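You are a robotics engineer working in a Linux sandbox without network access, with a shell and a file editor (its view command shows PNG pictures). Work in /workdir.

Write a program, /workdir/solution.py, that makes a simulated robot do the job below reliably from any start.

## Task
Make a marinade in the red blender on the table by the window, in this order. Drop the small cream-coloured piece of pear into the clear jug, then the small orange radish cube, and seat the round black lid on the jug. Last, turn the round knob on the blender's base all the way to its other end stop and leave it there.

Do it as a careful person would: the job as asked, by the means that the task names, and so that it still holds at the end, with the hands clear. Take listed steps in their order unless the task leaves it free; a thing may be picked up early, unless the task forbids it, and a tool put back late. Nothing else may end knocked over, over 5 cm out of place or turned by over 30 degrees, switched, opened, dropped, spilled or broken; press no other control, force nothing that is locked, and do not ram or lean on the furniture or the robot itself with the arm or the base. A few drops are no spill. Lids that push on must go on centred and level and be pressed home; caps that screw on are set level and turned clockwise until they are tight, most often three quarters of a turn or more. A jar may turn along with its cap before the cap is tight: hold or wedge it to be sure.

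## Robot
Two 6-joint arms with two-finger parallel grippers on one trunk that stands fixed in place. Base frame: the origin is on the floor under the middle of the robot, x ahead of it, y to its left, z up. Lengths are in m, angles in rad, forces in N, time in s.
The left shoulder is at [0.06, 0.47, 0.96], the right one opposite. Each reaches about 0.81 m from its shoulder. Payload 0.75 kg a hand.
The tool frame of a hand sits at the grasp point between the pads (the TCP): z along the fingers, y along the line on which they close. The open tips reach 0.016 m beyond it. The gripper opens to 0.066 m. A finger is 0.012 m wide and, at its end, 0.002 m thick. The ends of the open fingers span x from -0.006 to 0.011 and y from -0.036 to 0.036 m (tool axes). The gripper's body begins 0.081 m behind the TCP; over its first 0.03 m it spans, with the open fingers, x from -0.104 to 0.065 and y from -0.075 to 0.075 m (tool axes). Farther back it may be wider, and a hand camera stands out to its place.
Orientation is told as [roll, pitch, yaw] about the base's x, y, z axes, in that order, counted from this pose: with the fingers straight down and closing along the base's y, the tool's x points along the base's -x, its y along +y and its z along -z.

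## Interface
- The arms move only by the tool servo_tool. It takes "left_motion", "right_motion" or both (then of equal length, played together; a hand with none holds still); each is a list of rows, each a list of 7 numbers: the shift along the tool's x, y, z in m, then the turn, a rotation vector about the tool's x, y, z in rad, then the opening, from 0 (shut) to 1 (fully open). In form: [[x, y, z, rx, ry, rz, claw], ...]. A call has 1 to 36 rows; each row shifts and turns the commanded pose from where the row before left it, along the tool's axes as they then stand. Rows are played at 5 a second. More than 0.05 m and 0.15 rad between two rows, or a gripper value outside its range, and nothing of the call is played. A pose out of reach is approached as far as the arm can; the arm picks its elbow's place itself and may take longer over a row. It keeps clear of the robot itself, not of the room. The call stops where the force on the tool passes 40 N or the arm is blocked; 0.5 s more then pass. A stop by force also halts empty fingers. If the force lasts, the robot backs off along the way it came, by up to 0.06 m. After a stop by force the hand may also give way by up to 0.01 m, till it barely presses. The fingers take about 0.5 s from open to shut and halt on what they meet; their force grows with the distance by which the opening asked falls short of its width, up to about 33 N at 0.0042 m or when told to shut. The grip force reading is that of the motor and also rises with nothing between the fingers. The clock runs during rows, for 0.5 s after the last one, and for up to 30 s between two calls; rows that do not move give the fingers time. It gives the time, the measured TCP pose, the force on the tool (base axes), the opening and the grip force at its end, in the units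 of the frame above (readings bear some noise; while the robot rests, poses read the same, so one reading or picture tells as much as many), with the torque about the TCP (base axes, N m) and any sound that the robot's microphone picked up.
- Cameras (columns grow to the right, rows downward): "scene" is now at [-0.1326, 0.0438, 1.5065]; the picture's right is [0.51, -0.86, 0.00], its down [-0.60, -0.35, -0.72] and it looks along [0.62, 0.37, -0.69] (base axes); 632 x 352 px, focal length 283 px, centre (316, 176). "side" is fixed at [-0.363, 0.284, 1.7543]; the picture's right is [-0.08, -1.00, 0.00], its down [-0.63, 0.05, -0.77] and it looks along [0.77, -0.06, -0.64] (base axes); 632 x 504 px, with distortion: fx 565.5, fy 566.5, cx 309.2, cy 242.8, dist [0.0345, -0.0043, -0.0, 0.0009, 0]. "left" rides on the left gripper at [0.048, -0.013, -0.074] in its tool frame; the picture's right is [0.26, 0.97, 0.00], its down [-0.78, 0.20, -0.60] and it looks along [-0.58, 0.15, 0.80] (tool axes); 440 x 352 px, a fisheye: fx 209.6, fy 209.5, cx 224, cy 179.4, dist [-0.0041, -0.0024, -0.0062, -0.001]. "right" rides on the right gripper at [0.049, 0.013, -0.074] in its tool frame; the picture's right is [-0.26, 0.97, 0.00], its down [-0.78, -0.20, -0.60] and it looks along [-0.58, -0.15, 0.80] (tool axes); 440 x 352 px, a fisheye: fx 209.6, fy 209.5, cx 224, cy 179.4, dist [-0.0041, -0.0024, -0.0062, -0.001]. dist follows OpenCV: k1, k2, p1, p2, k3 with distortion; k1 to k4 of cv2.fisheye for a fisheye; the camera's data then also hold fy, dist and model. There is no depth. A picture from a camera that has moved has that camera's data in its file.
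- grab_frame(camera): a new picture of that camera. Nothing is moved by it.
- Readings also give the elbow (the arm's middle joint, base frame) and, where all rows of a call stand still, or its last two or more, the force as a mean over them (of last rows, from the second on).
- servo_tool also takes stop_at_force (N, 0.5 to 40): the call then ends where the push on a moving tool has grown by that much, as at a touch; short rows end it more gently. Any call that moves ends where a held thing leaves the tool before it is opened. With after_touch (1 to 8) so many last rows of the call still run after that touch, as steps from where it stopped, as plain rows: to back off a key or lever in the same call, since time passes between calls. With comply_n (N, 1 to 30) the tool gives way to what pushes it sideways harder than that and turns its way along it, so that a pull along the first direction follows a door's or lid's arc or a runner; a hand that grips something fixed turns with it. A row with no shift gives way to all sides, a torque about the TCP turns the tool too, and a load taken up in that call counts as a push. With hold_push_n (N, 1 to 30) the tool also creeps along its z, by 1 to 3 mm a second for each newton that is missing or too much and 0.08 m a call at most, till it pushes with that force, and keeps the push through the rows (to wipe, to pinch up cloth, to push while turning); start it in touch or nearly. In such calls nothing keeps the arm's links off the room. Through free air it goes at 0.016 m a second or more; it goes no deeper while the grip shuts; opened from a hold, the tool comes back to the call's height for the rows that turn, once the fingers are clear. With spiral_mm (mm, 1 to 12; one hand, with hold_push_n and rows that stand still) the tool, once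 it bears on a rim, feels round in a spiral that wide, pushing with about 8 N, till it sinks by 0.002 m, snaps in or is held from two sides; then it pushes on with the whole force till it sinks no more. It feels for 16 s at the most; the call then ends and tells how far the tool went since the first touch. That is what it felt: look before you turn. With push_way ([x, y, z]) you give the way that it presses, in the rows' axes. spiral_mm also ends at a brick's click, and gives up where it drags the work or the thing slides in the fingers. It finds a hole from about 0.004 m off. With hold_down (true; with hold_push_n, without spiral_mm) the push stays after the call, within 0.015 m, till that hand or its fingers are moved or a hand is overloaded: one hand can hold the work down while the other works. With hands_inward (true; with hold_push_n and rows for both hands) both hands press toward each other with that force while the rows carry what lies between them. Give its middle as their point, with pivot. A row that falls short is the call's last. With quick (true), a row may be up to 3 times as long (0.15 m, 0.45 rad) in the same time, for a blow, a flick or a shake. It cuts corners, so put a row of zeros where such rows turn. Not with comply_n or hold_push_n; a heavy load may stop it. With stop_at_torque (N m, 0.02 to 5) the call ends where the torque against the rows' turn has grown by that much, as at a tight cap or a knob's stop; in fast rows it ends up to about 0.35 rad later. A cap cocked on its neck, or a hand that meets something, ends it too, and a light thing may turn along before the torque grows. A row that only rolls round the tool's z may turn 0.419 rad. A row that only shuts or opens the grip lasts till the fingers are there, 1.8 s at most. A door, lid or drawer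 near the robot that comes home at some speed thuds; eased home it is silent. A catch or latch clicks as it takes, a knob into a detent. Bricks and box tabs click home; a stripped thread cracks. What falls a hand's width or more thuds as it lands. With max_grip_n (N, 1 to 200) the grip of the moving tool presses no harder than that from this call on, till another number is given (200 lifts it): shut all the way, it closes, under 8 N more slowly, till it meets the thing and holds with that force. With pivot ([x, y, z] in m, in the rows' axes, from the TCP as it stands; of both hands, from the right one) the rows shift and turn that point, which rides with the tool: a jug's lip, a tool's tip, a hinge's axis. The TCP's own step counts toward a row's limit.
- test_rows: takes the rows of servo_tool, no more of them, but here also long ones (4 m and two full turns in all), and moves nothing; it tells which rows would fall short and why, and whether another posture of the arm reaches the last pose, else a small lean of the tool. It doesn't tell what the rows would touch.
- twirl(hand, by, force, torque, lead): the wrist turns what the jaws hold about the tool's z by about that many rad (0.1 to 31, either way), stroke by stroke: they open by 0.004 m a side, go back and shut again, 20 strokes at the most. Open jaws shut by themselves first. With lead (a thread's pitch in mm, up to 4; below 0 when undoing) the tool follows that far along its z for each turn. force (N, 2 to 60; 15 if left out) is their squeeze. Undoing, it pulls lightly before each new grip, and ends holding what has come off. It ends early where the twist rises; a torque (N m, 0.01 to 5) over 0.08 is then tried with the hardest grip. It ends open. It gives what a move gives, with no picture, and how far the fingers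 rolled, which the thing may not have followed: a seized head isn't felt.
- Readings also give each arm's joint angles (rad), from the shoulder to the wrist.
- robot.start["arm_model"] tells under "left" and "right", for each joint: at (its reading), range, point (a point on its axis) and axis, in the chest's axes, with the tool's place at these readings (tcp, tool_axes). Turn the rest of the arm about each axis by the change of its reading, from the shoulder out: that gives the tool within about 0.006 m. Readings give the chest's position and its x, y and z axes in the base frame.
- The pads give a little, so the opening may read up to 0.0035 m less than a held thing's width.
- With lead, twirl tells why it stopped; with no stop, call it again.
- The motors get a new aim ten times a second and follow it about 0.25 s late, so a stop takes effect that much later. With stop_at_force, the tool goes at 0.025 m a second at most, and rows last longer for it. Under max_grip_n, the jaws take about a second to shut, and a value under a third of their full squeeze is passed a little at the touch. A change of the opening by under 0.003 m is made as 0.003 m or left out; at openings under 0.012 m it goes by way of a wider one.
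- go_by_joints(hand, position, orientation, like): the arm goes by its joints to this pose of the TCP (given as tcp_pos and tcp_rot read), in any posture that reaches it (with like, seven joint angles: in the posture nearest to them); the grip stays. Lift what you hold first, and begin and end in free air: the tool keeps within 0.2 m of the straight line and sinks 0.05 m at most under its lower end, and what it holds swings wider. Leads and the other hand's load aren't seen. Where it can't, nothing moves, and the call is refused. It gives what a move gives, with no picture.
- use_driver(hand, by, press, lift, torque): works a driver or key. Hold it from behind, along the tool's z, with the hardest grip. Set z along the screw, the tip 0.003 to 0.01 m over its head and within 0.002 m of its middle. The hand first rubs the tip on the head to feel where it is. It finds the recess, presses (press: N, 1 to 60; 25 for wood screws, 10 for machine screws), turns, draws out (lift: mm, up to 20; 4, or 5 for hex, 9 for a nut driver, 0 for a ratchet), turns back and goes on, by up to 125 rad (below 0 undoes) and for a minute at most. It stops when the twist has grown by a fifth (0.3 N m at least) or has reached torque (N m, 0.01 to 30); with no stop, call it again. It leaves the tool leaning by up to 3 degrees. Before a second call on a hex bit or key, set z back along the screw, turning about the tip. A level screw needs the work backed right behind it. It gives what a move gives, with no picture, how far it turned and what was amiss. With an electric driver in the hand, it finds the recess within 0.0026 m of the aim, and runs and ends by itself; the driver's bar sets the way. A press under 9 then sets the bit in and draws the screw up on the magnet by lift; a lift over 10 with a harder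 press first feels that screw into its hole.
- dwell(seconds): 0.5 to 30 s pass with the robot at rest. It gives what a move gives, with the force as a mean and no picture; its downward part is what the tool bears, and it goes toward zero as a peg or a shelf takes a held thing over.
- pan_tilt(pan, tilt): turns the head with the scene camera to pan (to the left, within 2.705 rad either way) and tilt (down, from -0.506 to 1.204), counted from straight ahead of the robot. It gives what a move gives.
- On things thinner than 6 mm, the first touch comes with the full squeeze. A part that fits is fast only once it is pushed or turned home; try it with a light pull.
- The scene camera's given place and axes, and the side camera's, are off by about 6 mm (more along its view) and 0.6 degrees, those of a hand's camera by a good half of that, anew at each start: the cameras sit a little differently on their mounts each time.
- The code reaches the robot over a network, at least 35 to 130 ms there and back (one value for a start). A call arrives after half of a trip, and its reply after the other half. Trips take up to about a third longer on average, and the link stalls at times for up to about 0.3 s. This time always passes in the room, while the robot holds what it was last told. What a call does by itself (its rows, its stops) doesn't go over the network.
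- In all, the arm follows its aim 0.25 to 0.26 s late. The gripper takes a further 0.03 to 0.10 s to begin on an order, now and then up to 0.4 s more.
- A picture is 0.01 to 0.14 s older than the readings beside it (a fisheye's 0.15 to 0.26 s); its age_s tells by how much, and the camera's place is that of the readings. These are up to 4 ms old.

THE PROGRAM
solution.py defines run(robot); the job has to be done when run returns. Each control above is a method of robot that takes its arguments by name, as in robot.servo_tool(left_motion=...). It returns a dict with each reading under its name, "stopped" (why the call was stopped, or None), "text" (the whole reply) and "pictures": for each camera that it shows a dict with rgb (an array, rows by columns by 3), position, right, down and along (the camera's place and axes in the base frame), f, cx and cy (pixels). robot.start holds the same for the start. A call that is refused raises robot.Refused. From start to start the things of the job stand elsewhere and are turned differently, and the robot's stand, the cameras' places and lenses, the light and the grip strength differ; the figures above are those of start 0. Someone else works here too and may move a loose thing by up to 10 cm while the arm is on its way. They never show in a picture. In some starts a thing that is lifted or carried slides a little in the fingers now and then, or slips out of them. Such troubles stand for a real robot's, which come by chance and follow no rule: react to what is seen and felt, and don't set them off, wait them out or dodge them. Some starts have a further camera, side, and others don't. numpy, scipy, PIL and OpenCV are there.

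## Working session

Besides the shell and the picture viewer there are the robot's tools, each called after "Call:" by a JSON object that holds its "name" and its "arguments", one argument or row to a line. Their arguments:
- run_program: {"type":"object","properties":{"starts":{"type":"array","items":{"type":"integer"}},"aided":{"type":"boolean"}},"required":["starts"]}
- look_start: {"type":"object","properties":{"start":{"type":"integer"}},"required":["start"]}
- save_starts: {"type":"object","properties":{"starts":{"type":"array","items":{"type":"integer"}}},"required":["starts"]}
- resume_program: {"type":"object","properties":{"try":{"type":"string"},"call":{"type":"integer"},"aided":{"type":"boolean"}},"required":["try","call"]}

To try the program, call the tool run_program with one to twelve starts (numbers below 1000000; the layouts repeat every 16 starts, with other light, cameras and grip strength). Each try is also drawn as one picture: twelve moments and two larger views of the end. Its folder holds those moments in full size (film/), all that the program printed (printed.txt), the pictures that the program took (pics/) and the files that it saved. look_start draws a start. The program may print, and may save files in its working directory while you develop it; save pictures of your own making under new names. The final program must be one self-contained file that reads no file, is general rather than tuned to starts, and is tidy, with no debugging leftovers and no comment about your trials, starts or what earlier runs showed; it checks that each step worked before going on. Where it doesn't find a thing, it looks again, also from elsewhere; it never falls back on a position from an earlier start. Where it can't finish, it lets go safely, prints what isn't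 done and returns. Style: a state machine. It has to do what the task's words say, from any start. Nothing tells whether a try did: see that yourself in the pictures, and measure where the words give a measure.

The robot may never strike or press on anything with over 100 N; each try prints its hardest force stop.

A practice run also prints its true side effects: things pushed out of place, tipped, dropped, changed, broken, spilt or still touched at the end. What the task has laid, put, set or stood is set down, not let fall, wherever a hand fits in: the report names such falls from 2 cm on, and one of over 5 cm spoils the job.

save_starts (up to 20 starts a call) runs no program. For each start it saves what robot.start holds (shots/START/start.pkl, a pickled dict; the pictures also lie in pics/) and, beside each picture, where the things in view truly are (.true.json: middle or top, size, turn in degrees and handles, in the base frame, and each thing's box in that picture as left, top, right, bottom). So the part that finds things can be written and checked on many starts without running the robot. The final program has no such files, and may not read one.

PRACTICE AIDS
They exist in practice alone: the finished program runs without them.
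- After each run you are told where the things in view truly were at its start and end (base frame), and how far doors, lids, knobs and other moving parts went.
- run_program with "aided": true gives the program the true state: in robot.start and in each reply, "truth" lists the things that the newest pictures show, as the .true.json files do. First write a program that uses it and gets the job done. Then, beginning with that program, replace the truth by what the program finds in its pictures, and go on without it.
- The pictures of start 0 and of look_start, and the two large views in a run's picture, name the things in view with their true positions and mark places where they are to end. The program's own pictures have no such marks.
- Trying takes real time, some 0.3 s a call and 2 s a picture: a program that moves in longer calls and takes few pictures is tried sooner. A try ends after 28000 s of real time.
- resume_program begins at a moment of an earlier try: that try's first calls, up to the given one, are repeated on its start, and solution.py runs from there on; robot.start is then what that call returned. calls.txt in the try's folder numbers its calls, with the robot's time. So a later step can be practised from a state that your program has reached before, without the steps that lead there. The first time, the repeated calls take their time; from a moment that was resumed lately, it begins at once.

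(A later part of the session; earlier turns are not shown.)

View /workdir/pics/m.jpg

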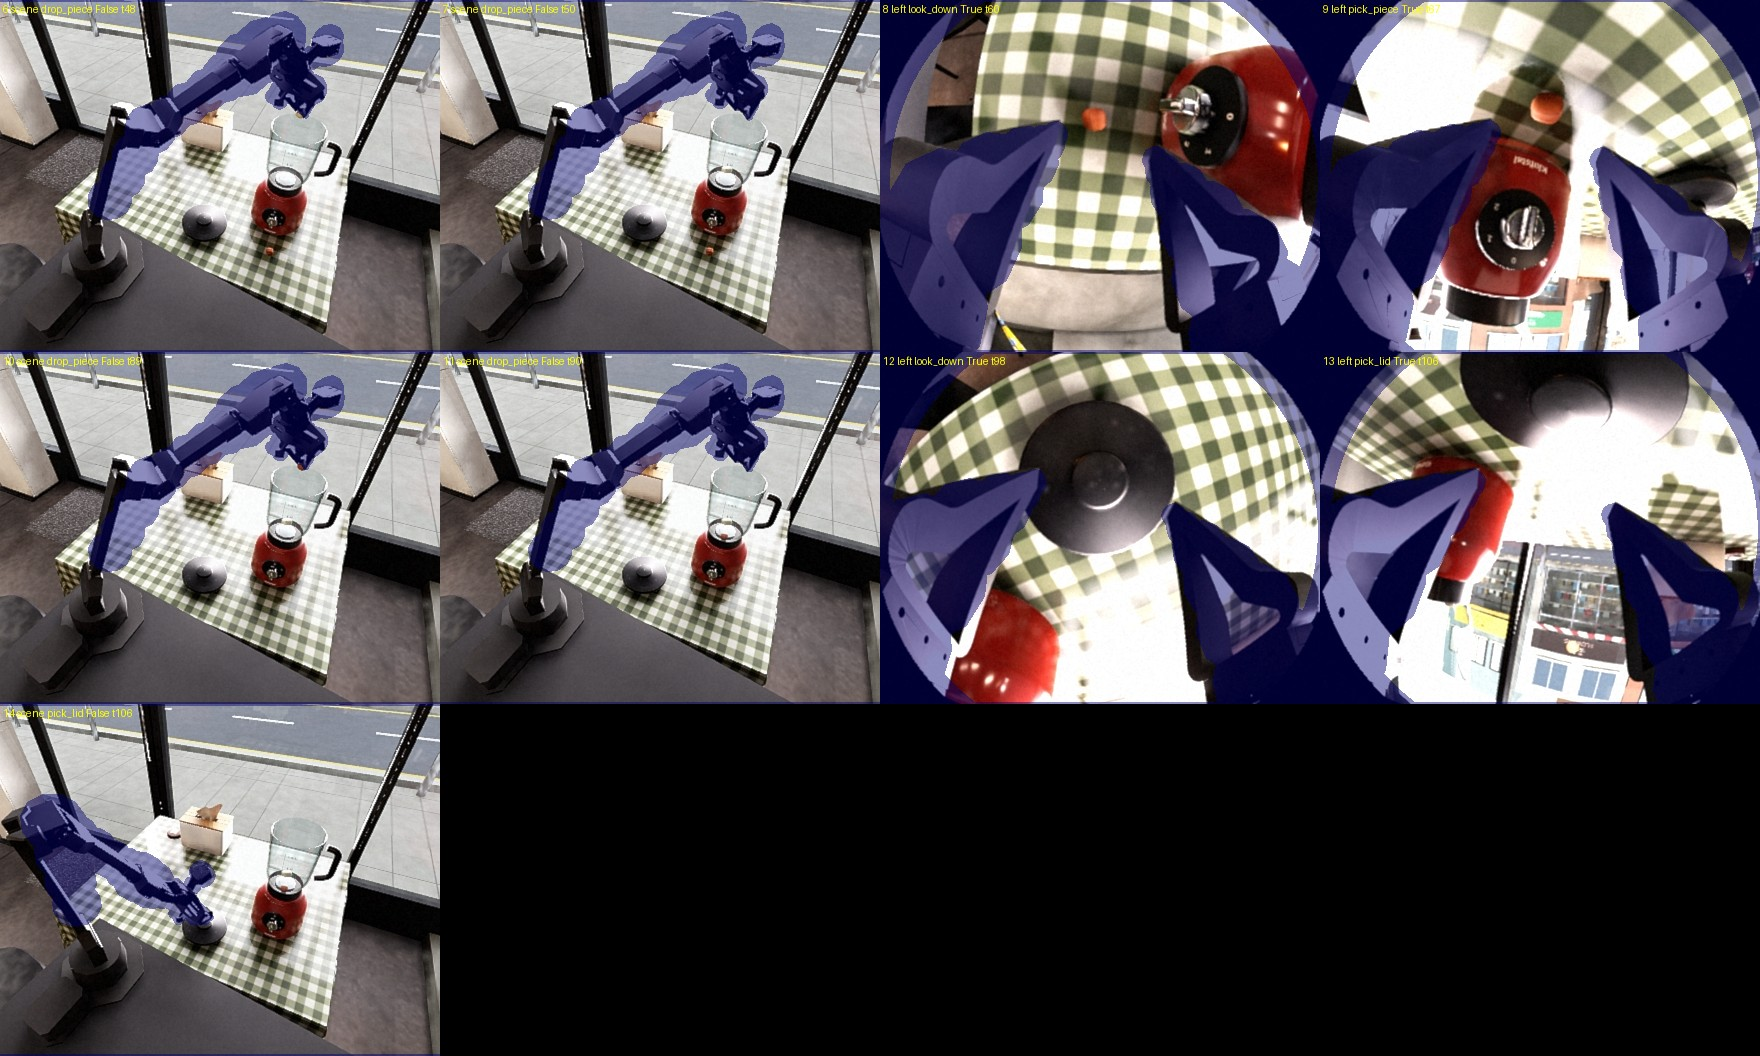

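```bash
cd /workdir && wc -l src/*.py && cat src/a_base.py src/b_cloth.py
```

```text
  165 src/a_base.py
  210 src/b_cloth.py
  189 src/c_things.py
  127 src/d_kin.py
  176 src/e_arm.py
  112 src/f_room.py
   72 src/g_poses.py
  391 src/h_job.py
 1442 total
"""Make a marinade: pear, then radish into the blender's jug, lid on, knob to its far stop.

The checks of the tablecloth are the common ruler. Every picture is registered to them, which
tells where the camera truly is, and through the hand cameras also where the hands truly are.
The job itself is the state machine in class Job at the end of the file.
"""
import copy
import itertools

import cv2
import numpy as np
from scipy.optimize import least_squares
from scipy.sparse.csgraph import dijkstra
from scipy.spatial.transform import Rotation

# ---------------------------------------------------------------------------------------------
# What the things are like (m, rad). Profiles are (radius, height above the thing's foot).
# ---------------------------------------------------------------------------------------------
TABLE_Z = 0.75
CHECK = 0.04697
BASE_PROFILE = np.array([(0.08, 0.002), (0.0815, 0.006), (0.0845, 0.012), (0.0845, 0.025), (0.0835, 0.04), (0.082, 0.06),
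                         (0.0804, 0.08), (0.0789, 0.1), (0.0745, 0.115), (0.0675, 0.13), (0.058, 0.142)])
COLLAR_PROFILE = np.array([(0.051, 0.147), (0.051, 0.18)])
JUG_PROFILE = np.array([(0.051, 0.18), (0.062, 0.215), (0.068, 0.355)])
LID_PROFILE = np.array([(0.062, 0.0), (0.072, 0.013), (0.072, 0.017), (0.025, 0.038)])
PIECE_SIZE = {"pear": np.array([0.03, 0.022, 0.018]), "radish": np.array([0.022, 0.022, 0.02])}
UP = np.array([0.0, 0.0, 1.0])


# ---------------------------------------------------------------------------------------------
# Small geometry
# ---------------------------------------------------------------------------------------------
def turn(vector):
    return Rotation.from_rotvec(vector).as_matrix()


def turn_of(matrix):
    return Rotation.from_matrix(matrix).as_rotvec()


def wrap(angle):
    return (angle + np.pi) % (2 * np.pi) - np.pi


def norm(v):
    return np.linalg.norm(v, axis=-1)


def unit(v):
    return v / (norm(v)[..., None] + 1e-12)


def heading(angle):
    return np.stack([np.cos(angle), np.sin(angle), np.zeros_like(angle)], -1)


def bearing(v):
    return np.arctan2(v[..., 1], v[..., 0])


def at_height(point, z):
    return np.array([point[0], point[1], z])


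def apart(a, b):
    return float(np.hypot(a[0] - b[0], a[1] - b[1]))


def circle(axis, count):
    """Points on the unit circle round an axis, counter-clockwise as seen from its tip."""
    first = unit(np.cross(axis, UP if abs(axis[2]) < 0.9 else (0.0, -1.0, 0.0)))
    angles = np.arange(count)[:, None] * 2 * np.pi / count
    return np.cos(angles) * first + np.sin(angles) * np.cross(axis, first)


def rings(profile, count=72):
    """Points on a solid of revolution that stands on the origin."""
    around = heading(np.arange(count) * 2 * np.pi / count)
    return np.concatenate([radius * around + height * UP for radius, height in profile])


# ---------------------------------------------------------------------------------------------
# Pictures
# ---------------------------------------------------------------------------------------------
class View:
    """A picture with the place and lens of its camera."""

    def __init__(self, picture):
        self.rgb = np.asarray(picture["rgb"]).astype(np.float32)
        self.pos = np.array(picture["position"], float)
        axes = np.array([picture["right"], picture["down"], picture["along"]], float).T
        self.rot = Rotation.from_matrix(axes).as_matrix()
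        self.focal = np.array([picture["f"], picture.get("fy", picture["f"])], float)
        self.centre = np.array([picture["cx"], picture["cy"]], float) - 0.5
        self.fisheye = picture.get("model") == "fisheye"
        self.dist = np.array(picture.get("dist", np.zeros(4)), float)
        self.open = np.zeros(self.rgb.shape[:2], np.float32)
        self.open[2:-2, 2:-2] = 1
        if self.fisheye:
            rows, columns = np.indices(self.open.shape)
            self.open *= np.hypot(columns - self.centre[0], rows - self.centre[1]) < 1.02 * self.focal[0]
        self.registered = False

    def placed(self, pos, rot):
        other = copy.copy(self)
        other.pos, other.rot = pos, rot
        return other

    def _stretch(self, square):
        k = self.dist
        if self.fisheye:
            return 1 + square * (k[0] + square * (k[1] + square * (k[2] + square * k[3])))
        return 1 + square * (k[0] + square * k[1])

    def project(self, points):
        local = (np.asarray(points, float) - self.pos) @ self.rot
        side = norm(local[..., :2]) + 1e-12
        angle = np.minimum(np.arctan2(side, local[..., 2]), 1.5 if self.fisheye else 1.1)
        radius = angle if self.fisheye else np.tan(angle)
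        return local[..., :2] * (radius * self._stretch(radius ** 2) / side)[..., None] * self.focal + self.centre

    def rays(self, pixels):
        flat = (np.asarray(pixels, float) - self.centre) / self.focal
        seen = norm(flat) + 1e-12
        radius = seen
        for _ in range(10):
            radius = seen / self._stretch(np.minimum(radius, 1.5) ** 2)
        angle = radius if self.fisheye else np.arctan(radius)
        local = np.concatenate([flat * (np.sin(angle) / seen)[..., None], np.cos(angle)[..., None]], -1)
        return local @ self.rot.T

    def on_level(self, pixels, z):
        rays = self.rays(pixels)
        return self.pos + rays * ((z - self.pos[2]) / np.minimum(rays[..., 2], -1e-3))[..., None]

    def pixel_size(self, points):
        return norm(np.asarray(points) - self.pos) / self.focal[0]

    def shows(self, points):
        return sample(self.open, self.project(points).reshape(1, -1, 2))[0] > 0.99

    def hide(self, points, grow=0):
        """Leaves what lies within the outline of these points out of all measurements."""
        hull = cv2.convexHull(np.round(self.project(points)).astype(np.int32))
        cv2.fillConvexPoly(self.open, hull, 0)
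        if grow:
            cv2.polylines(self.open, [hull], True, 0, 2 * grow)

    def hide_balls(self, centres, radii):
        """Leaves what these balls cover out of all measurements."""
        for centre, radius in zip(centres, radii):
            ahead = unit(centre - self.pos)
            if ahead @ self.rot[:, 2] > 0.3 and norm(centre - self.pos) > 1.5 * radius:
                self.hide(centre + radius * circle(ahead, 12))


def sample(image, pixels):
    pixels = pixels.astype(np.float32)
    return cv2.remap(image, pixels[..., 0], pixels[..., 1], cv2.INTER_LINEAR)


def smooth(image, sigma):
    return cv2.GaussianBlur(image.astype(np.float32), (0, 0), sigma)


class Cloth:
    """The grid of the tablecloth, to which pictures are registered."""

    REACH = 12

    def __init__(self, angle, origin, middle):
        self.angle = angle
        self.axes = turn(angle * UP)[:, :2]
        self.origin = at_height(origin, TABLE_Z)
        self.middle = at_height(middle, TABLE_Z)
        self.seen = np.zeros((0, 2))

    @classmethod
    def find(cls, view, middle):
        """The cloth around this place; the view's place over the floor plan fixes the frame."""
        angles = np.radians(np.arange(-45, 45, 5))
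        counts = [cls(a, middle, middle).phases(view)[2].sum() for a in angles]
        angle = np.angle(np.sum(np.square(counts) * np.exp(4j * angles))) / 4
        fit = cls(angle, middle, middle).register(view, np.diag([0.02, 0.02, 0.06, 0.05, 0.05, 0.015]) ** 2)
        if fit is None:
            return None
        placed = fit[0]
        slip = turn_of(placed.rot @ view.rot.T)[2]
        origin = view.pos + turn(-slip * UP) @ (at_height(middle, TABLE_Z) - placed.pos)
        return cls(angle - slip, origin, middle)

    def grid(self, around, reach, steps):
        """Points on the cloth, so many to a check, and their cloth coordinates in checks."""
        first = np.round((at_height(around, TABLE_Z) - self.origin) @ self.axes / CHECK)
        line = np.arange(-reach * steps, reach * steps + 1) / steps
        coords = first + np.stack(np.meshgrid(line, line, indexing="ij"), -1)
        return self.origin + coords * CHECK @ self.axes.T, coords

    def flattened(self, view, steps):
        """The cloth as seen from above: points, coordinates, brightness, where it shows, and a pixel's size."""
        red, green, blue = np.moveaxis(view.rgb, -1, 0)
        plain = cv2.erode(view.open * (green > 20) * (red < 1.35 * green + 10), np.ones((3, 3)))
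        points, coords = self.grid(self.middle, self.REACH, steps)
        pixels = view.project(points)
        footprint = norm(points - view.pos) * view.pixel_size(points) / (view.pos[2] - TABLE_Z)
        known = (sample(plain, pixels) > 0.99) & (footprint < CHECK / 4)
        return points, coords, sample(smooth((red + blue) / 2, 0.8), pixels), known, footprint

    def phases(self, view):
        """How far the stripes lie off their place, wherever both sets of them show clearly."""
        def box(a):
            return cv2.blur(a.astype(np.float32), (9, 9))

        points, coords, gray, known, footprint = self.flattened(view, 9)
        cover = box(known)
        detail = (gray - box(gray * known) / (cover + 1e-6)) * known
        waves = np.stack([box(detail * np.cos(2 * np.pi * c)) - 1j * box(detail * np.sin(2 * np.pi * c))
                          for c in np.moveaxis(coords, -1, 0)], -1)
        share = np.abs(waves) / (np.sqrt(np.abs(box(detail ** 2))) + 1.5)[..., None]
        clear = (cover > 0.97) & (share.min(-1) > 0.27) & (norm(share) > 0.52)
        return points[::3, ::3], np.angle(waves[::3, ::3]), clear[::3, ::3], footprint[::3, ::3]

    def extend(self, view):
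        """Takes note of where a registered view shows the table's top."""
        points, phase, clear, _ = self.phases(view)
        top = cv2.erode((clear & (np.abs(phase).max(-1) < 0.6)).astype(np.uint8), np.ones((2, 2))) > 0
        self.seen = np.unique(np.vstack([self.seen, np.round((points[top] - self.origin) @ self.axes, 3)]), axis=0)

    def margin(self, points):
        """How far these points lie within the edges of the table, as far as it has been seen."""
        low, high = np.percentile(self.seen, [0.5, 99.5], axis=0)
        coords = (points - self.origin) @ self.axes
        return np.minimum(coords - low, high - coords).min(-1)

    def slopes(self, view, points):
        """How the stripes seem to move at these points as the camera turns and shifts."""
        reach = points - view.pos
        shift = self.axes.T - (reach @ self.axes / reach[..., 2:])[..., None] * UP
        return np.concatenate([np.cross(reach[..., None, :], shift), shift], -1)

    def stripe_spacing(self, view):
        """Differences between neighbours, which give the turn with no doubt about whole checks."""
        points, phase, clear, footprint = self.phases(view)
        slope = self.slopes(view, points)
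        parts = [((slope[a] - slope[b])[clear[a] & clear[b]].reshape(-1, 6),
                  wrap(phase[a] - phase[b])[clear[a] & clear[b]].ravel() * CHECK / (2 * np.pi),
                  np.hypot(0.0007, 0.4 * footprint[a][clear[a] & clear[b]]).repeat(2))
                 for a, b in ((np.s_[2:], np.s_[:-2]), (np.s_[:, 2:], np.s_[:, :-2]))]
        return [np.concatenate(part) for part in zip(*parts)] + [np.zeros(6)]

    def stripe_places(self, view):
        points, phase, clear, footprint = self.phases(view)
        noise = np.hypot(0.0007, 0.4 * footprint[clear])
        common = np.angle((np.exp(1j * phase[clear]) / noise[:, None]).sum(0))
        offset = (wrap(phase[clear] - common) + common) * CHECK / (2 * np.pi)
        return (self.slopes(view, points[clear]).reshape(-1, 6), offset.ravel(), noise.repeat(2),
                np.append(np.zeros(3), self.axes @ common * CHECK / (2 * np.pi)))

    def stripe_edges(self, view):
        """Where the edge of a stripe lies within each half check."""
        half, strip = 10, 5
        points, _, gray, known, footprint = self.flattened(view, 2 * half)
        parts = []
        for axis in (0, 1):
            spots, level, shown, size = (np.swapaxes(a, 0, axis) for a in (points, gray, known, footprint))
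            shape = (len(level) // half, half, len(level) // strip, strip)
            fall = -np.diff(level[:, :-1], axis=0).reshape(shape).mean(-1) * (-1) ** np.arange(shape[0])[:, None, None]
            steep = np.maximum(fall, 1e-3) ** 3
            offset = -np.einsum("ijk,j->ik", steep, np.arange(half) - half / 2 + 0.5) / steep.sum(1) * CHECK / (2 * half)
            drop = fall.sum(1)
            good = shown[:-1, :-1].reshape(shape).all((1, 3)) & (drop > 6) & (drop > 0.6 * np.abs(fall).sum(1))
            good &= cv2.blur(good.astype(np.float32), (5, 3)) > 0.5
            middles = np.s_[half // 2::half, strip // 2::strip]
            parts.append((self.slopes(view, spots[middles][good])[:, axis], offset[good],
                          np.hypot(0.0005, 0.3 * size[middles][good]) * np.hypot(1, 15 / drop[good])))
        return [np.concatenate(part) for part in zip(*parts)] + [np.zeros(6)]

    def register(self, view, covariance):
        """The view as the cloth places it, and the covariance of its turn and shift; or None."""
        prior = np.linalg.inv(covariance)
        change, placed = np.zeros(6), view
        rough = [self.stripe_spacing] * 3 if covariance[:3, :3].trace() > 0.04 ** 2 else []
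        for measure in rough + [self.stripe_places] * 2 + [self.stripe_edges] * 4:
            slope, offset, noise, step = measure(placed)
            if len(offset) < 40:
                if rough or measure == self.stripe_edges:
                    return None
                continue
            for _ in range(6):
                misfit = np.abs(offset - slope @ step) / noise
                weight = (1 + (misfit / max(1.5, 2.5 * np.median(misfit))) ** 2) ** -2 / noise ** 2 / 9
                firmness = (slope.T * weight) @ slope + prior
                step = np.linalg.solve(firmness, (slope.T * weight) @ offset - prior @ change)
            placed = placed.placed(placed.pos + step[3:], turn(step[:3]) @ placed.rot)
            change = np.concatenate([turn_of(placed.rot @ view.rot.T), placed.pos - view.pos])
        if np.median(misfit) > 1.5 or change @ prior @ change > 25:
            return None
        placed.registered = True
        return placed, np.linalg.inv(firmness)


# ---------------------------------------------------------------------------------------------
# Fitting known shapes to edges
# ---------------------------------------------------------------------------------------------
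def outline(view, points, count):
    """Evenly spread points on the silhouette of a convex solid, and its outward normals."""
    ahead = unit(points.mean(0) - view.pos)
    right = unit(np.cross(view.rot[:, 1], ahead))
    reach = points - view.pos
    flat = np.stack([reach @ right, reach @ np.cross(ahead, right)], -1) / np.maximum(reach @ ahead, 1e-3)[:, None]
    order = cv2.convexHull(flat.astype(np.float32), returnPoints=False)[:, 0]
    order = np.append(order, order[0])
    length = np.concatenate([[0], np.cumsum(norm(np.diff(view.project(points[order]), axis=0)))])
    marks = np.linspace(0, length[-1], count, endpoint=False)
    chosen = np.stack([np.interp(marks, length, points[order, k]) for k in range(3)], -1)
    pixels = view.project(chosen)
    along = unit(np.roll(pixels, -1, 0) - np.roll(pixels, 1, 0))
    normals = np.stack([along[:, 1], -along[:, 0]], -1)
    return chosen, normals * np.sign(np.sum(normals * (pixels - pixels.mean(0))))


def edges(view, image, points, normals, reach):
    """Where along each normal, within reach (pixels), the image falls most steeply, and how."""
    line = np.arange(-np.ceil(reach) - 1.5, np.ceil(reach) + 1.6, 0.5)
    pixels = view.project(points)[:, None] + line[:, None] * normals[:, None]
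    values = sample(image, pixels)
    fall = values[:, :-4] - values[:, 4:]
    line = line[2:-2]
    best = 1 + np.argmax((fall * np.exp(-0.3 * (line / reach) ** 2))[:, 1:-1], axis=1)
    before, peak, after = (fall[np.arange(len(best)), best + k] for k in (-1, 0, 1))
    offset = line[best] + 0.25 * np.clip((before - after) / np.minimum(before - 2 * peak + after, -1e-6), -2, 2)
    seen = (sample(view.open, pixels).min(1) > 0.99) & (peak >= np.maximum(before, after))
    return offset, peak * seen, sample(view.open, pixels)[:, len(line) // 2 + 2] > 0.99


def fit_edges(contours, guess, spread, reaches, contrast):
    """Fits a shape's parameters to edges.

    contours(parameters) lists (view, image, points, normals, slopes), where slopes tells how the
    points move with the parameters. reaches (m) narrows the search from round to round.
    Gives the parameters, their covariance and the share of the visible outline that agrees.
    """
    value = np.array(guess, float)
    prior = np.diag(1 / np.square(spread))
    for reach in reaches:
        rows, offsets, weights, windows, visible = [], [], [], [], 0
        for view, image, points, normals, slopes in contours(value):
            if len(points) == 0:
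                continue
            window = max(1.5, reach / np.median(view.pixel_size(points)))
            offset, strength, shown = edges(view, image, points, normals, window)
            moved = view.project(points[:, None] + 1e-5 * slopes) - view.project(points)[:, None]
            rows.append(np.einsum("nki,ni->nk", moved, normals) / 1e-5)
            offsets.append(offset)
            weights.append(np.clip(2 * strength / contrast - 1, 0, 1))
            windows.append(np.full(len(points), max(0.6, window / 4)))
            visible += shown.sum()
        if visible < 8:
            return value, np.linalg.inv(prior), 0.0
        rows, offsets, weights, windows = map(np.concatenate, (rows, offsets, weights, windows))
        step = np.zeros(len(value))
        for slack in (4, 2, 1, 1, 1):
            misfit = (offsets - rows @ step) / windows
            weight = weights * (1 + (misfit / slack) ** 2) ** -2 / windows ** 2 / 2
            firmness = (rows.T * weight) @ rows + prior
            step = np.linalg.solve(firmness, (rows.T * weight) @ offsets - prior @ (value - guess))
        value += step
    return value, np.linalg.inv(firmness), float(np.sum(weights * (np.abs(misfit) < 2)) / visible)


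def redness(view):
    red, green, blue = np.moveaxis(smooth(view.rgb, 0.6), -1, 0)
    return (red - np.maximum(green, blue)) / 100
```

```bash
cd /workdir && cat src/c_things.py src/d_kin.py
```

```text
# ---------------------------------------------------------------------------------------------
# The pieces of pear and radish
# ---------------------------------------------------------------------------------------------
def piece_cue(view, kind):
    """An image in which the piece is brighter than the cloth, and the pixels that may be either."""
    red, green, blue = np.moveaxis(np.log(smooth(view.rgb, 0.6) + 20), -1, 0)
    if kind == "radish":
        return np.minimum(red - green, 2 * (green - blue)), view.open
    return red, view.open * cv2.erode(((red - green < 0.2) & (green > 3.9)).astype(np.float32), np.ones((3, 3)))


def piece_hints(view, cloth, cue):
    """Where on the table blobs of a piece's size break the cloth's pattern, the strongest first."""
    steps = 12
    pixels = view.project(cloth.grid(cloth.middle, cloth.REACH, steps)[0])
    known = sample(cue[1], pixels) > 0.99
    level = sample(cue[0], pixels) * known
    inner, outer = (smooth(level, sigma) / (smooth(known, sigma) + 1e-6) for sigma in (1.3, 4))
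    blob = np.where(known & (smooth(known, 2.5) > 0.6), inner - outer, -9)
    neighbours = np.sort([np.roll(blob, (a * steps, b * steps), (0, 1))
                          for a, b in itertools.product((-1, 0, 1), repeat=2) if a or b], 0)
    count = (neighbours > -9).sum(0)
    score = (blob - np.take_along_axis(neighbours, (7 - count // 4)[None], 0)[0]) * (count > 0)
    peaks = (score == cv2.dilate(score, np.ones((9, 9)))) & (score > 0.02)
    places = view.on_level(pixels[peaks][np.argsort(-score[peaks])], TABLE_Z + 0.012)
    return list(places[(cloth.margin(places) > -0.03) & (unit(places - view.pos)[:, 2] < -0.65)])


def match_piece(view, cloth, kind, cue, hint):
    """How well a piece shows next to the hint (about 1 at best), its middle and its yaw.

    A piece has a closed outline that the cloth doesn't explain, outshines the white checks,
    and hides the stripes.
    """
    steps, size = 32, PIECE_SIZE[kind]
    behind = view.on_level(view.project(hint), TABLE_Z)
    points, coords = cloth.grid(behind, 2, steps)
    pixels, away = view.project(points), norm(points - behind)
    level, known, shown = sample(cue[0], pixels), sample(cue[1], pixels) > 0.99, sample(view.open, pixels) > 0.99
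    stripes = smooth(np.sign(np.round(np.cos(2 * np.pi * coords), 6)).sum(-1), 0.5 + view.pixel_size(hint) * steps / CHECK)
    slope, pattern = (np.array(np.gradient(smooth(image, 0.8))) for image in (level, stripes))
    shared, steepness = (slope * pattern).sum(0), (pattern ** 2).sum(0)
    around = known & (away > 0.022)
    borders, white = around & (steepness > steepness.max() / 4), around & (stripes > 1.6) & (away < 0.06)
    if borders.sum() < 100 or white.sum() < 20:
        return 0.0, hint, 0.0
    contrast = np.percentile(shared[borders] / steepness[borders], 75)
    slope *= shown * np.clip(1 - contrast * shared / ((slope ** 2).sum(0) + 1e-9), 0, 1)
    slope /= np.hypot(np.hypot(*slope), 0.02)
    closure = -np.gradient(slope[0], axis=0) - np.gradient(slope[1], axis=1)
    corners = np.array([(i * x, j * y, z) for i, j in itertools.product((-1, 1), repeat=2) for x, y, z in (
        (0.5, 0.3, 0), (0.33, 0.5, 0), (0.4, 0.2, 0.5), (0.25, 0.38, 0.5), (0.4, 0.35, -0.35))]) * size
    fits = []
    for yaw in np.radians(np.arange(0, 180 if kind == "pear" else 90, 10)):
        shadow = view.on_level(view.project(hint + corners @ turn(yaw * UP).T), TABLE_Z) - behind
        hull = cv2.convexHull(np.round(16 * (24 + shadow @ cloth.axes[:, ::-1] * steps / CHECK)).astype(np.int32))
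        inside = cv2.fillConvexPoly(np.zeros((49, 49), np.uint8), hull, 255, cv2.LINE_AA, 4) / 255
        fit = cv2.filter2D(closure, -1, inside * 16 / cv2.arcLength(hull, True)) * (away < 0.015)
        fits.append((fit.max(), np.unravel_index(np.argmax(fit), fit.shape), yaw))
    score, peak, yaw = max(fits)
    core = norm((points - points[peak]) @ turn(yaw * UP) / (size - 0.005)) < 0.55
    shine = np.median(level[core]) - np.percentile(level[white], 85) - (0.25 if kind == "radish" else 0)
    striped = (shared[core].sum() + 0.5 * contrast) / (max(contrast, 0.2) * (steepness[core].sum() + 1))
    score += 2 * min(shine, 0.05) - 0.4 * max(striped, 0)
    return score * (shown[core].all() and known[core].mean() > 0.75), view.on_level(pixels[peak], TABLE_Z + size[2] / 2), yaw


def find_piece(view, cloth, kind, expected=None):
    """The best matches in a view, the best first."""
    cue = piece_cue(view, kind)
    hints = piece_hints(view, cloth, cue)[:10] + ([] if expected is None else [expected])
    return sorted((match_piece(view, cloth, kind, cue, hint) for hint in hints), key=lambda match: -match[0])


# ---------------------------------------------------------------------------------------------
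# The blender
# ---------------------------------------------------------------------------------------------
class Blender:
    """Where the blender stands and which way its dial faces."""

    DISC_RADIUS, DISC_REACH, DIAL_HEIGHT, DIAL_RISE = 0.036, 0.081, 0.085, 0.06

    def __init__(self, foot, facing):
        self.foot, self.facing = at_height(foot, TABLE_Z), facing
        self.mouth = self.foot + JUG_PROFILE[-1, 1] * UP
        self.outward = unit(heading(facing) + self.DIAL_RISE * UP)
        self.disc = self.foot + self.DISC_REACH * heading(facing) + self.DIAL_HEIGHT * UP

    @staticmethod
    def spot(view):
        """The foot under the largest red patch of the base's size, roughly; or None."""
        red, green, blue = np.moveaxis(smooth(view.rgb, 1.0), -1, 0)
        mask = cv2.morphologyEx((red > 1.6 * np.maximum(green, blue) + 8).astype(np.uint8), cv2.MORPH_CLOSE, np.ones((5, 5)))
        best, largest = None, 0.003
        for left, top, width, height, area in cv2.connectedComponentsWithStats(mask)[2][1:]:
            middle = view.on_level((left + width / 2, top + height / 2), TABLE_Z + 0.042)
            scale = view.pixel_size(middle)
            if 0.1 < width * scale < 0.3 and area * scale ** 2 > largest and norm(middle[:2]) < 1.3:
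                best, largest = at_height(middle, TABLE_Z), area * scale ** 2
        return best

    @classmethod
    def fit(cls, views, foot, facing=None, reach=0.02):
        """The blender that the views show within reach of this foot, and how well they agree."""
        images = [redness(view) for view in views]
        base = rings(BASE_PROFILE)

        def contours(value, with_disc):
            blender = cls(value[:2], value[2])
            for view, image in zip(views, images):
                points, normals = outline(view, blender.foot + base, 100)
                lateral = unit(np.cross(UP, blender.foot - view.pos))
                inward = -((points - blender.foot) @ lateral / 0.085)[:, None] * lateral
                slopes = np.stack(np.broadcast_arrays((1, 0, 0), (0, 1, 0), 0, inward), 1)
                yield view, image, points + value[3] * inward, normals, slopes
                if with_disc and unit(view.pos - blender.disc) @ blender.outward > 0.3:
                    points, normals = outline(view, blender.disc_points(), 48)
                    slopes = np.stack(np.broadcast_arrays((1, 0, 0), (0, 1, 0), np.cross(UP, points - blender.foot), 0), 1)
                    yield view, -image, points, normals, slopes

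        reaches = [r for r in (0.04, 0.02, 0.01, 0.005) if r <= reach]
        value = fit_edges(lambda v: contours(v, False), (*foot[:2], 0, 0.001), (reach, reach, 1, 0.001), reaches, 0.12)[0]
        angles = np.radians(np.arange(0, 360, 3)) if facing is None else facing + np.radians(np.arange(-30, 31, 3))
        value[2] = max(angles, key=lambda a: sum(cls(value[:2], a).disc_contrast(*pair) for pair in zip(views, images)))
        value, _, agree = fit_edges(lambda v: contours(v, True), value, (0.005, 0.005, 0.05, 0.001), (0.005, 0.003, 0.003), 0.12)
        return cls(value[:2], value[2]), agree

    def disc_points(self):
        rim = self.DISC_RADIUS * circle(self.outward, 48)
        sunk = (rim @ heading(self.facing + np.pi / 2)) ** 2 / (2 * self.DISC_REACH)
        return self.disc + np.concatenate([rim, rim - sunk[:, None] * self.outward])

    def disc_contrast(self, view, image):
        """How much redder it is round the dial's black disc than on it."""
        if unit(view.pos - self.disc) @ self.outward < 0.15:
            return 0.0
        rim = circle(self.outward, 24)
        points = self.disc + np.stack([0.03 * rim, 0.043 * rim - 0.008 * self.outward])
        inner, outer = sample(np.clip(image, 0, 0.3), view.project(points))
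        return np.sum((outer - inner) * view.shows(points[0]) * view.shows(points[1]))

    def agreement(self, view):
        """How much of the base's outline the view shows where it should be, in per cent."""
        points, normals = outline(view, self.foot + rings(BASE_PROFILE), 100)
        strength = edges(view, redness(view), points, normals, 0.008 / view.pixel_size(self.foot))[1]
        return np.sum(strength > 0.1)

    def hide(self, view):
        for profile in (BASE_PROFILE + (0.002, 0), JUG_PROFILE):
            view.hide(self.foot + rings(profile, 24), 1)
        view.hide_balls([self.disc + 0.014 * self.outward], [0.024])


# ---------------------------------------------------------------------------------------------
# The lid
# ---------------------------------------------------------------------------------------------
def blackness(view):
    """High on black things, and low alike on the white, the green and the shaded parts of the cloth."""
    _, green, blue = np.moveaxis(np.log(smooth(view.rgb, 0.6) + 20), -1, 0)
    return -green - 2.5 * (green - blue)


def find_lid(view, cloth):
    """The foot of the lid on the table, and how well it shows (1 at best)."""
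    steps, radius, height = 10, LID_PROFILE[1, 0], 0.015
    image = blackness(view)
    points = cloth.grid(cloth.middle, cloth.REACH, steps)[0]
    pixels = view.project(points + height * UP)
    level = sample(image, pixels)
    slope = np.array(np.gradient(smooth(level, 0.7) - 0.7 * smooth(level, 3)))
    slope *= (sample(view.open, pixels) > 0.99) / np.hypot(np.hypot(*slope), 0.05)
    closure = -np.gradient(slope[0], axis=0) - np.gradient(slope[1], axis=1)
    size = radius * steps / CHECK
    disc = np.clip(size + 0.5 - np.hypot(*np.mgrid[-20:21, -20:21]), 0, 1) / (2 * np.pi * size)
    fit = cv2.filter2D(closure, -1, disc) * (cloth.margin(points) > 0)
    around = heading(np.arange(72) * np.pi / 36)

    def contours(value):
        rim = at_height(value, TABLE_Z + height) + value[2] * around
        normals = unit(view.project(rim + 0.001 * around) - view.project(rim))
        yield view, image, rim, normals, np.stack(np.broadcast_arrays((1, 0, 0), (0, 1, 0), around), 1)

    peaks = fit == cv2.dilate(fit, np.ones((7, 7)))
    fits = [fit_edges(contours, (*first[:2], radius), (0.01, 0.01, 0.001), (0.008, 0.004, 0.003), 0.12)
            for first in points[peaks][np.argsort(-fit[peaks])[:3]]]
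    value, _, agree = max(fits, key=lambda result: result[2])
    return at_height(value, TABLE_Z), agree * np.sqrt(view.shows(at_height(value, TABLE_Z + height) + radius * around).mean())
# ---------------------------------------------------------------------------------------------
# Kinematics. A posture is (waist, shoulder, elbow, forearm roll, wrist pitch, wrist roll).
# ---------------------------------------------------------------------------------------------
SHOULDER = {"left": np.array([0.06, 0.47, 0.96]), "right": np.array([0.06, -0.47, 0.96])}
UPPER_ARM, FOREARM, HAND, CRANK = 0.3059, 0.30, 0.1997, 0.1961
LOWEST = np.array([-2.0, -1.5, 0.38, -2.9, -1.72, -2.9])
HIGHEST = np.array([2.0, 1.17, 2.98, 2.9, 2.08, 2.9])
FINGERS_DOWN = np.diag([-1.0, 1.0, -1.0])
FLANGE = np.array([[0.0, 0.0, 1.0], [0.0, 1.0, 0.0], [-1.0, 0.0, 0.0]])
FULL_OPENING = 0.066


def about(axis, angle):
    angle = np.asarray(angle, float)
    a, b = (axis + 1) % 3, (axis + 2) % 3
    matrix = np.zeros(angle.shape + (3, 3))
    matrix[..., axis, axis] = 1
    matrix[..., a, a] = matrix[..., b, b] = np.cos(angle)
    matrix[..., b, a] = np.sin(angle)
    matrix[..., a, b] = -np.sin(angle)
    return matrix


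def aimed(yaw, tilt):
    """The tool's axes with the fingers raised by tilt from straight down toward yaw."""
    return about(2, yaw) @ about(1, -tilt) @ FINGERS_DOWN


def forward(side, q):
    """The TCP, the tool's axes, the elbow and the wrist of one posture or of many."""
    q = np.moveaxis(np.asarray(q, float), -1, 0)
    waist = about(2, q[0])
    forearm = waist @ about(1, q[1] + q[2] - np.pi / 2)
    elbow = SHOULDER[side] + UPPER_ARM * (waist @ about(1, q[1] + CRANK))[..., 2]
    wrist = elbow + FOREARM * forearm[..., 0]
    rot = forearm @ about(0, q[3]) @ about(1, q[4]) @ about(0, q[5]) @ FLANGE
    return wrist + HAND * rot[..., 2], rot, elbow, wrist


def postures(side, pos, rot):
    """The postures within the joints' ranges that give this pose."""
    wrist = pos - HAND * rot[:, 2] - SHOULDER[side]
    cosine = (wrist @ wrist - UPPER_ARM ** 2 - FOREARM ** 2) / (2 * UPPER_ARM * FOREARM)
    if abs(cosine) > 1:
        return []
    bend = np.arccos(cosine)
    lean = np.arctan2(norm(wrist[:2]), wrist[2]) - np.arctan2(FOREARM * np.sin(bend), UPPER_ARM + FOREARM * cosine)
    arm = [bearing(wrist), lean - CRANK, bend + CRANK]
    rest = (about(2, arm[0]) @ about(1, arm[1] + arm[2] - np.pi / 2)).T @ rot @ FLANGE.T
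    found = [np.array(arm + [np.arctan2(s * rest[1, 0], -s * rest[2, 0]), s * np.arccos(np.clip(rest[0, 0], -1, 1)),
                             np.arctan2(s * rest[0, 1], s * rest[0, 2])]) for s in (1, -1)]
    return [q for q in found if within_range(q)]


def within_range(q):
    return bool(np.all(q >= LOWEST) and np.all(q <= HIGHEST))


def jacobian(side, q):
    """How the tool turns and shifts with each joint."""
    pos, rot = forward(side, np.vstack([q, q + 1e-5 * np.eye(6)]))[:2]
    return np.vstack([turn_of(rot[1:] @ rot[0].T).T, (pos[1:] - pos[0]).T]) / 1e-5


def posture_near(side, pos, rot, q, yaw_matters=True):
    """The posture next to q for this pose; near a straight wrist the turn gives way, not the place."""
    weight = np.array([1, 1, 1 if yaw_matters else 0.02, 10, 10, 10])
    start = q = np.array(q, float)
    for _ in range(8):
        now, axes = forward(side, q)[:2]
        spin = np.eye(3) if yaw_matters else turn(turn_of(axes @ rot.T)[2] * UP)
        slope = jacobian(side, q) * weight[:, None]
        miss = np.concatenate([turn_of(spin @ rot @ axes.T), pos - now]) * weight
        step = np.linalg.solve(slope.T @ slope + 0.002 * np.eye(6), slope.T @ miss - 0.002 * (q - start))
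        q = q + step * min(1.0, 0.5 / (np.abs(step).max() + 1e-9))
        if np.abs(step).max() < 1e-4:
            break
    return q


def between(first, last, step=0.05):
    count = max(1, int(np.ceil(np.abs(last - first).max() / step)))
    return first + np.linspace(0, 1, count + 1)[:, None] * (last - first)


def through(stops, step=0.05):
    return np.concatenate([[stops[0]]] + [between(a, b, step)[1:] for a, b in zip(stops, stops[1:])])


def paced(side, path, pace):
    """Postures along a path, one for each row, that start and end gently; pace is in m a row."""
    pos, rot = forward(side, path)[:2]
    swing = norm(turn_of(rot[1:] @ rot[:-1].transpose(0, 2, 1)))
    steps = np.max([norm(np.diff(pos, axis=0)), 0.25 * swing, 0.25 * np.abs(np.diff(path, axis=0)).max(1)], 0)
    length = np.concatenate([[0], np.cumsum(steps + 1e-9)])
    count = int(np.ceil(length[-1] / pace)) + 2
    speed = np.minimum(1, np.minimum(np.arange(1, count + 1) / 2.5, np.arange(count, 0, -1) / 3.5))
    marks = np.cumsum(speed) / speed.sum() * length[-1]
    return np.stack([np.interp(marks, length, joint) for joint in path.T], -1)


# ---------------------------------------------------------------------------------------------
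# The robot's body as a set of balls (x, y, z, radius)
# ---------------------------------------------------------------------------------------------
FINGER_BALLS = np.array([(0.003, 0.001, 0.011, 0.006), (0.003, 0.003, 0.001, 0.008), (0.003, 0.007, -0.012, 0.012),
                         (0.003, 0.012, -0.028, 0.016), (0.003, 0.017, -0.046, 0.02), (0.002, 0.022, -0.066, 0.022)])
HAND_BALLS = np.array(
    [(0.0, y, -0.1, 0.03) for y in (-0.058, -0.029, 0.029, 0.058)]
    + [(0.0, 0.0, z, 0.038) for z in (-0.115, -0.145, -0.175)]
    + [(-0.05, 0.0, -0.115, 0.024), (-0.088, 0.0, -0.104, 0.032), (-0.092, 0.0, -0.125, 0.03),
       (0.035, 0.0, -0.098, 0.022), (0.05, 0.013, -0.084, 0.017), (0.05, -0.013, -0.084, 0.017)])
FINGERS = np.s_[:2 * len(FINGER_BALLS)]
LINK_RADII = np.array([0.045, 0.058, 0.058, 0.045, 0.04, 0.04, 0.04, 0.048, 0.045, 0.045, 0.045])


def tool_balls(opening):
    finger = FINGER_BALLS + (0, opening / 2, 0, 0)
    return np.concatenate([finger, finger * (1, -1, 1, 1), HAND_BALLS])


def body_balls(side, path, balls):
    """The centres and radii of these balls on the tool, then of the arm's links, along a path."""
    pos, rot, elbow, wrist = forward(side, path)
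    on_tool = pos[:, None] + np.einsum("nij,kj->nki", rot, balls[:, :3])
    forearm = wrist[:, None] + np.linspace(0, 1, 8)[:, None] * (elbow - wrist)[:, None]
    upper_arm = elbow[:, None] + np.linspace(0.2, 0.6, 3)[:, None] * (SHOULDER[side] - elbow)[:, None]
    return np.concatenate([on_tool, forearm, upper_arm], 1), np.concatenate([balls[:, 3], LINK_RADII])
```

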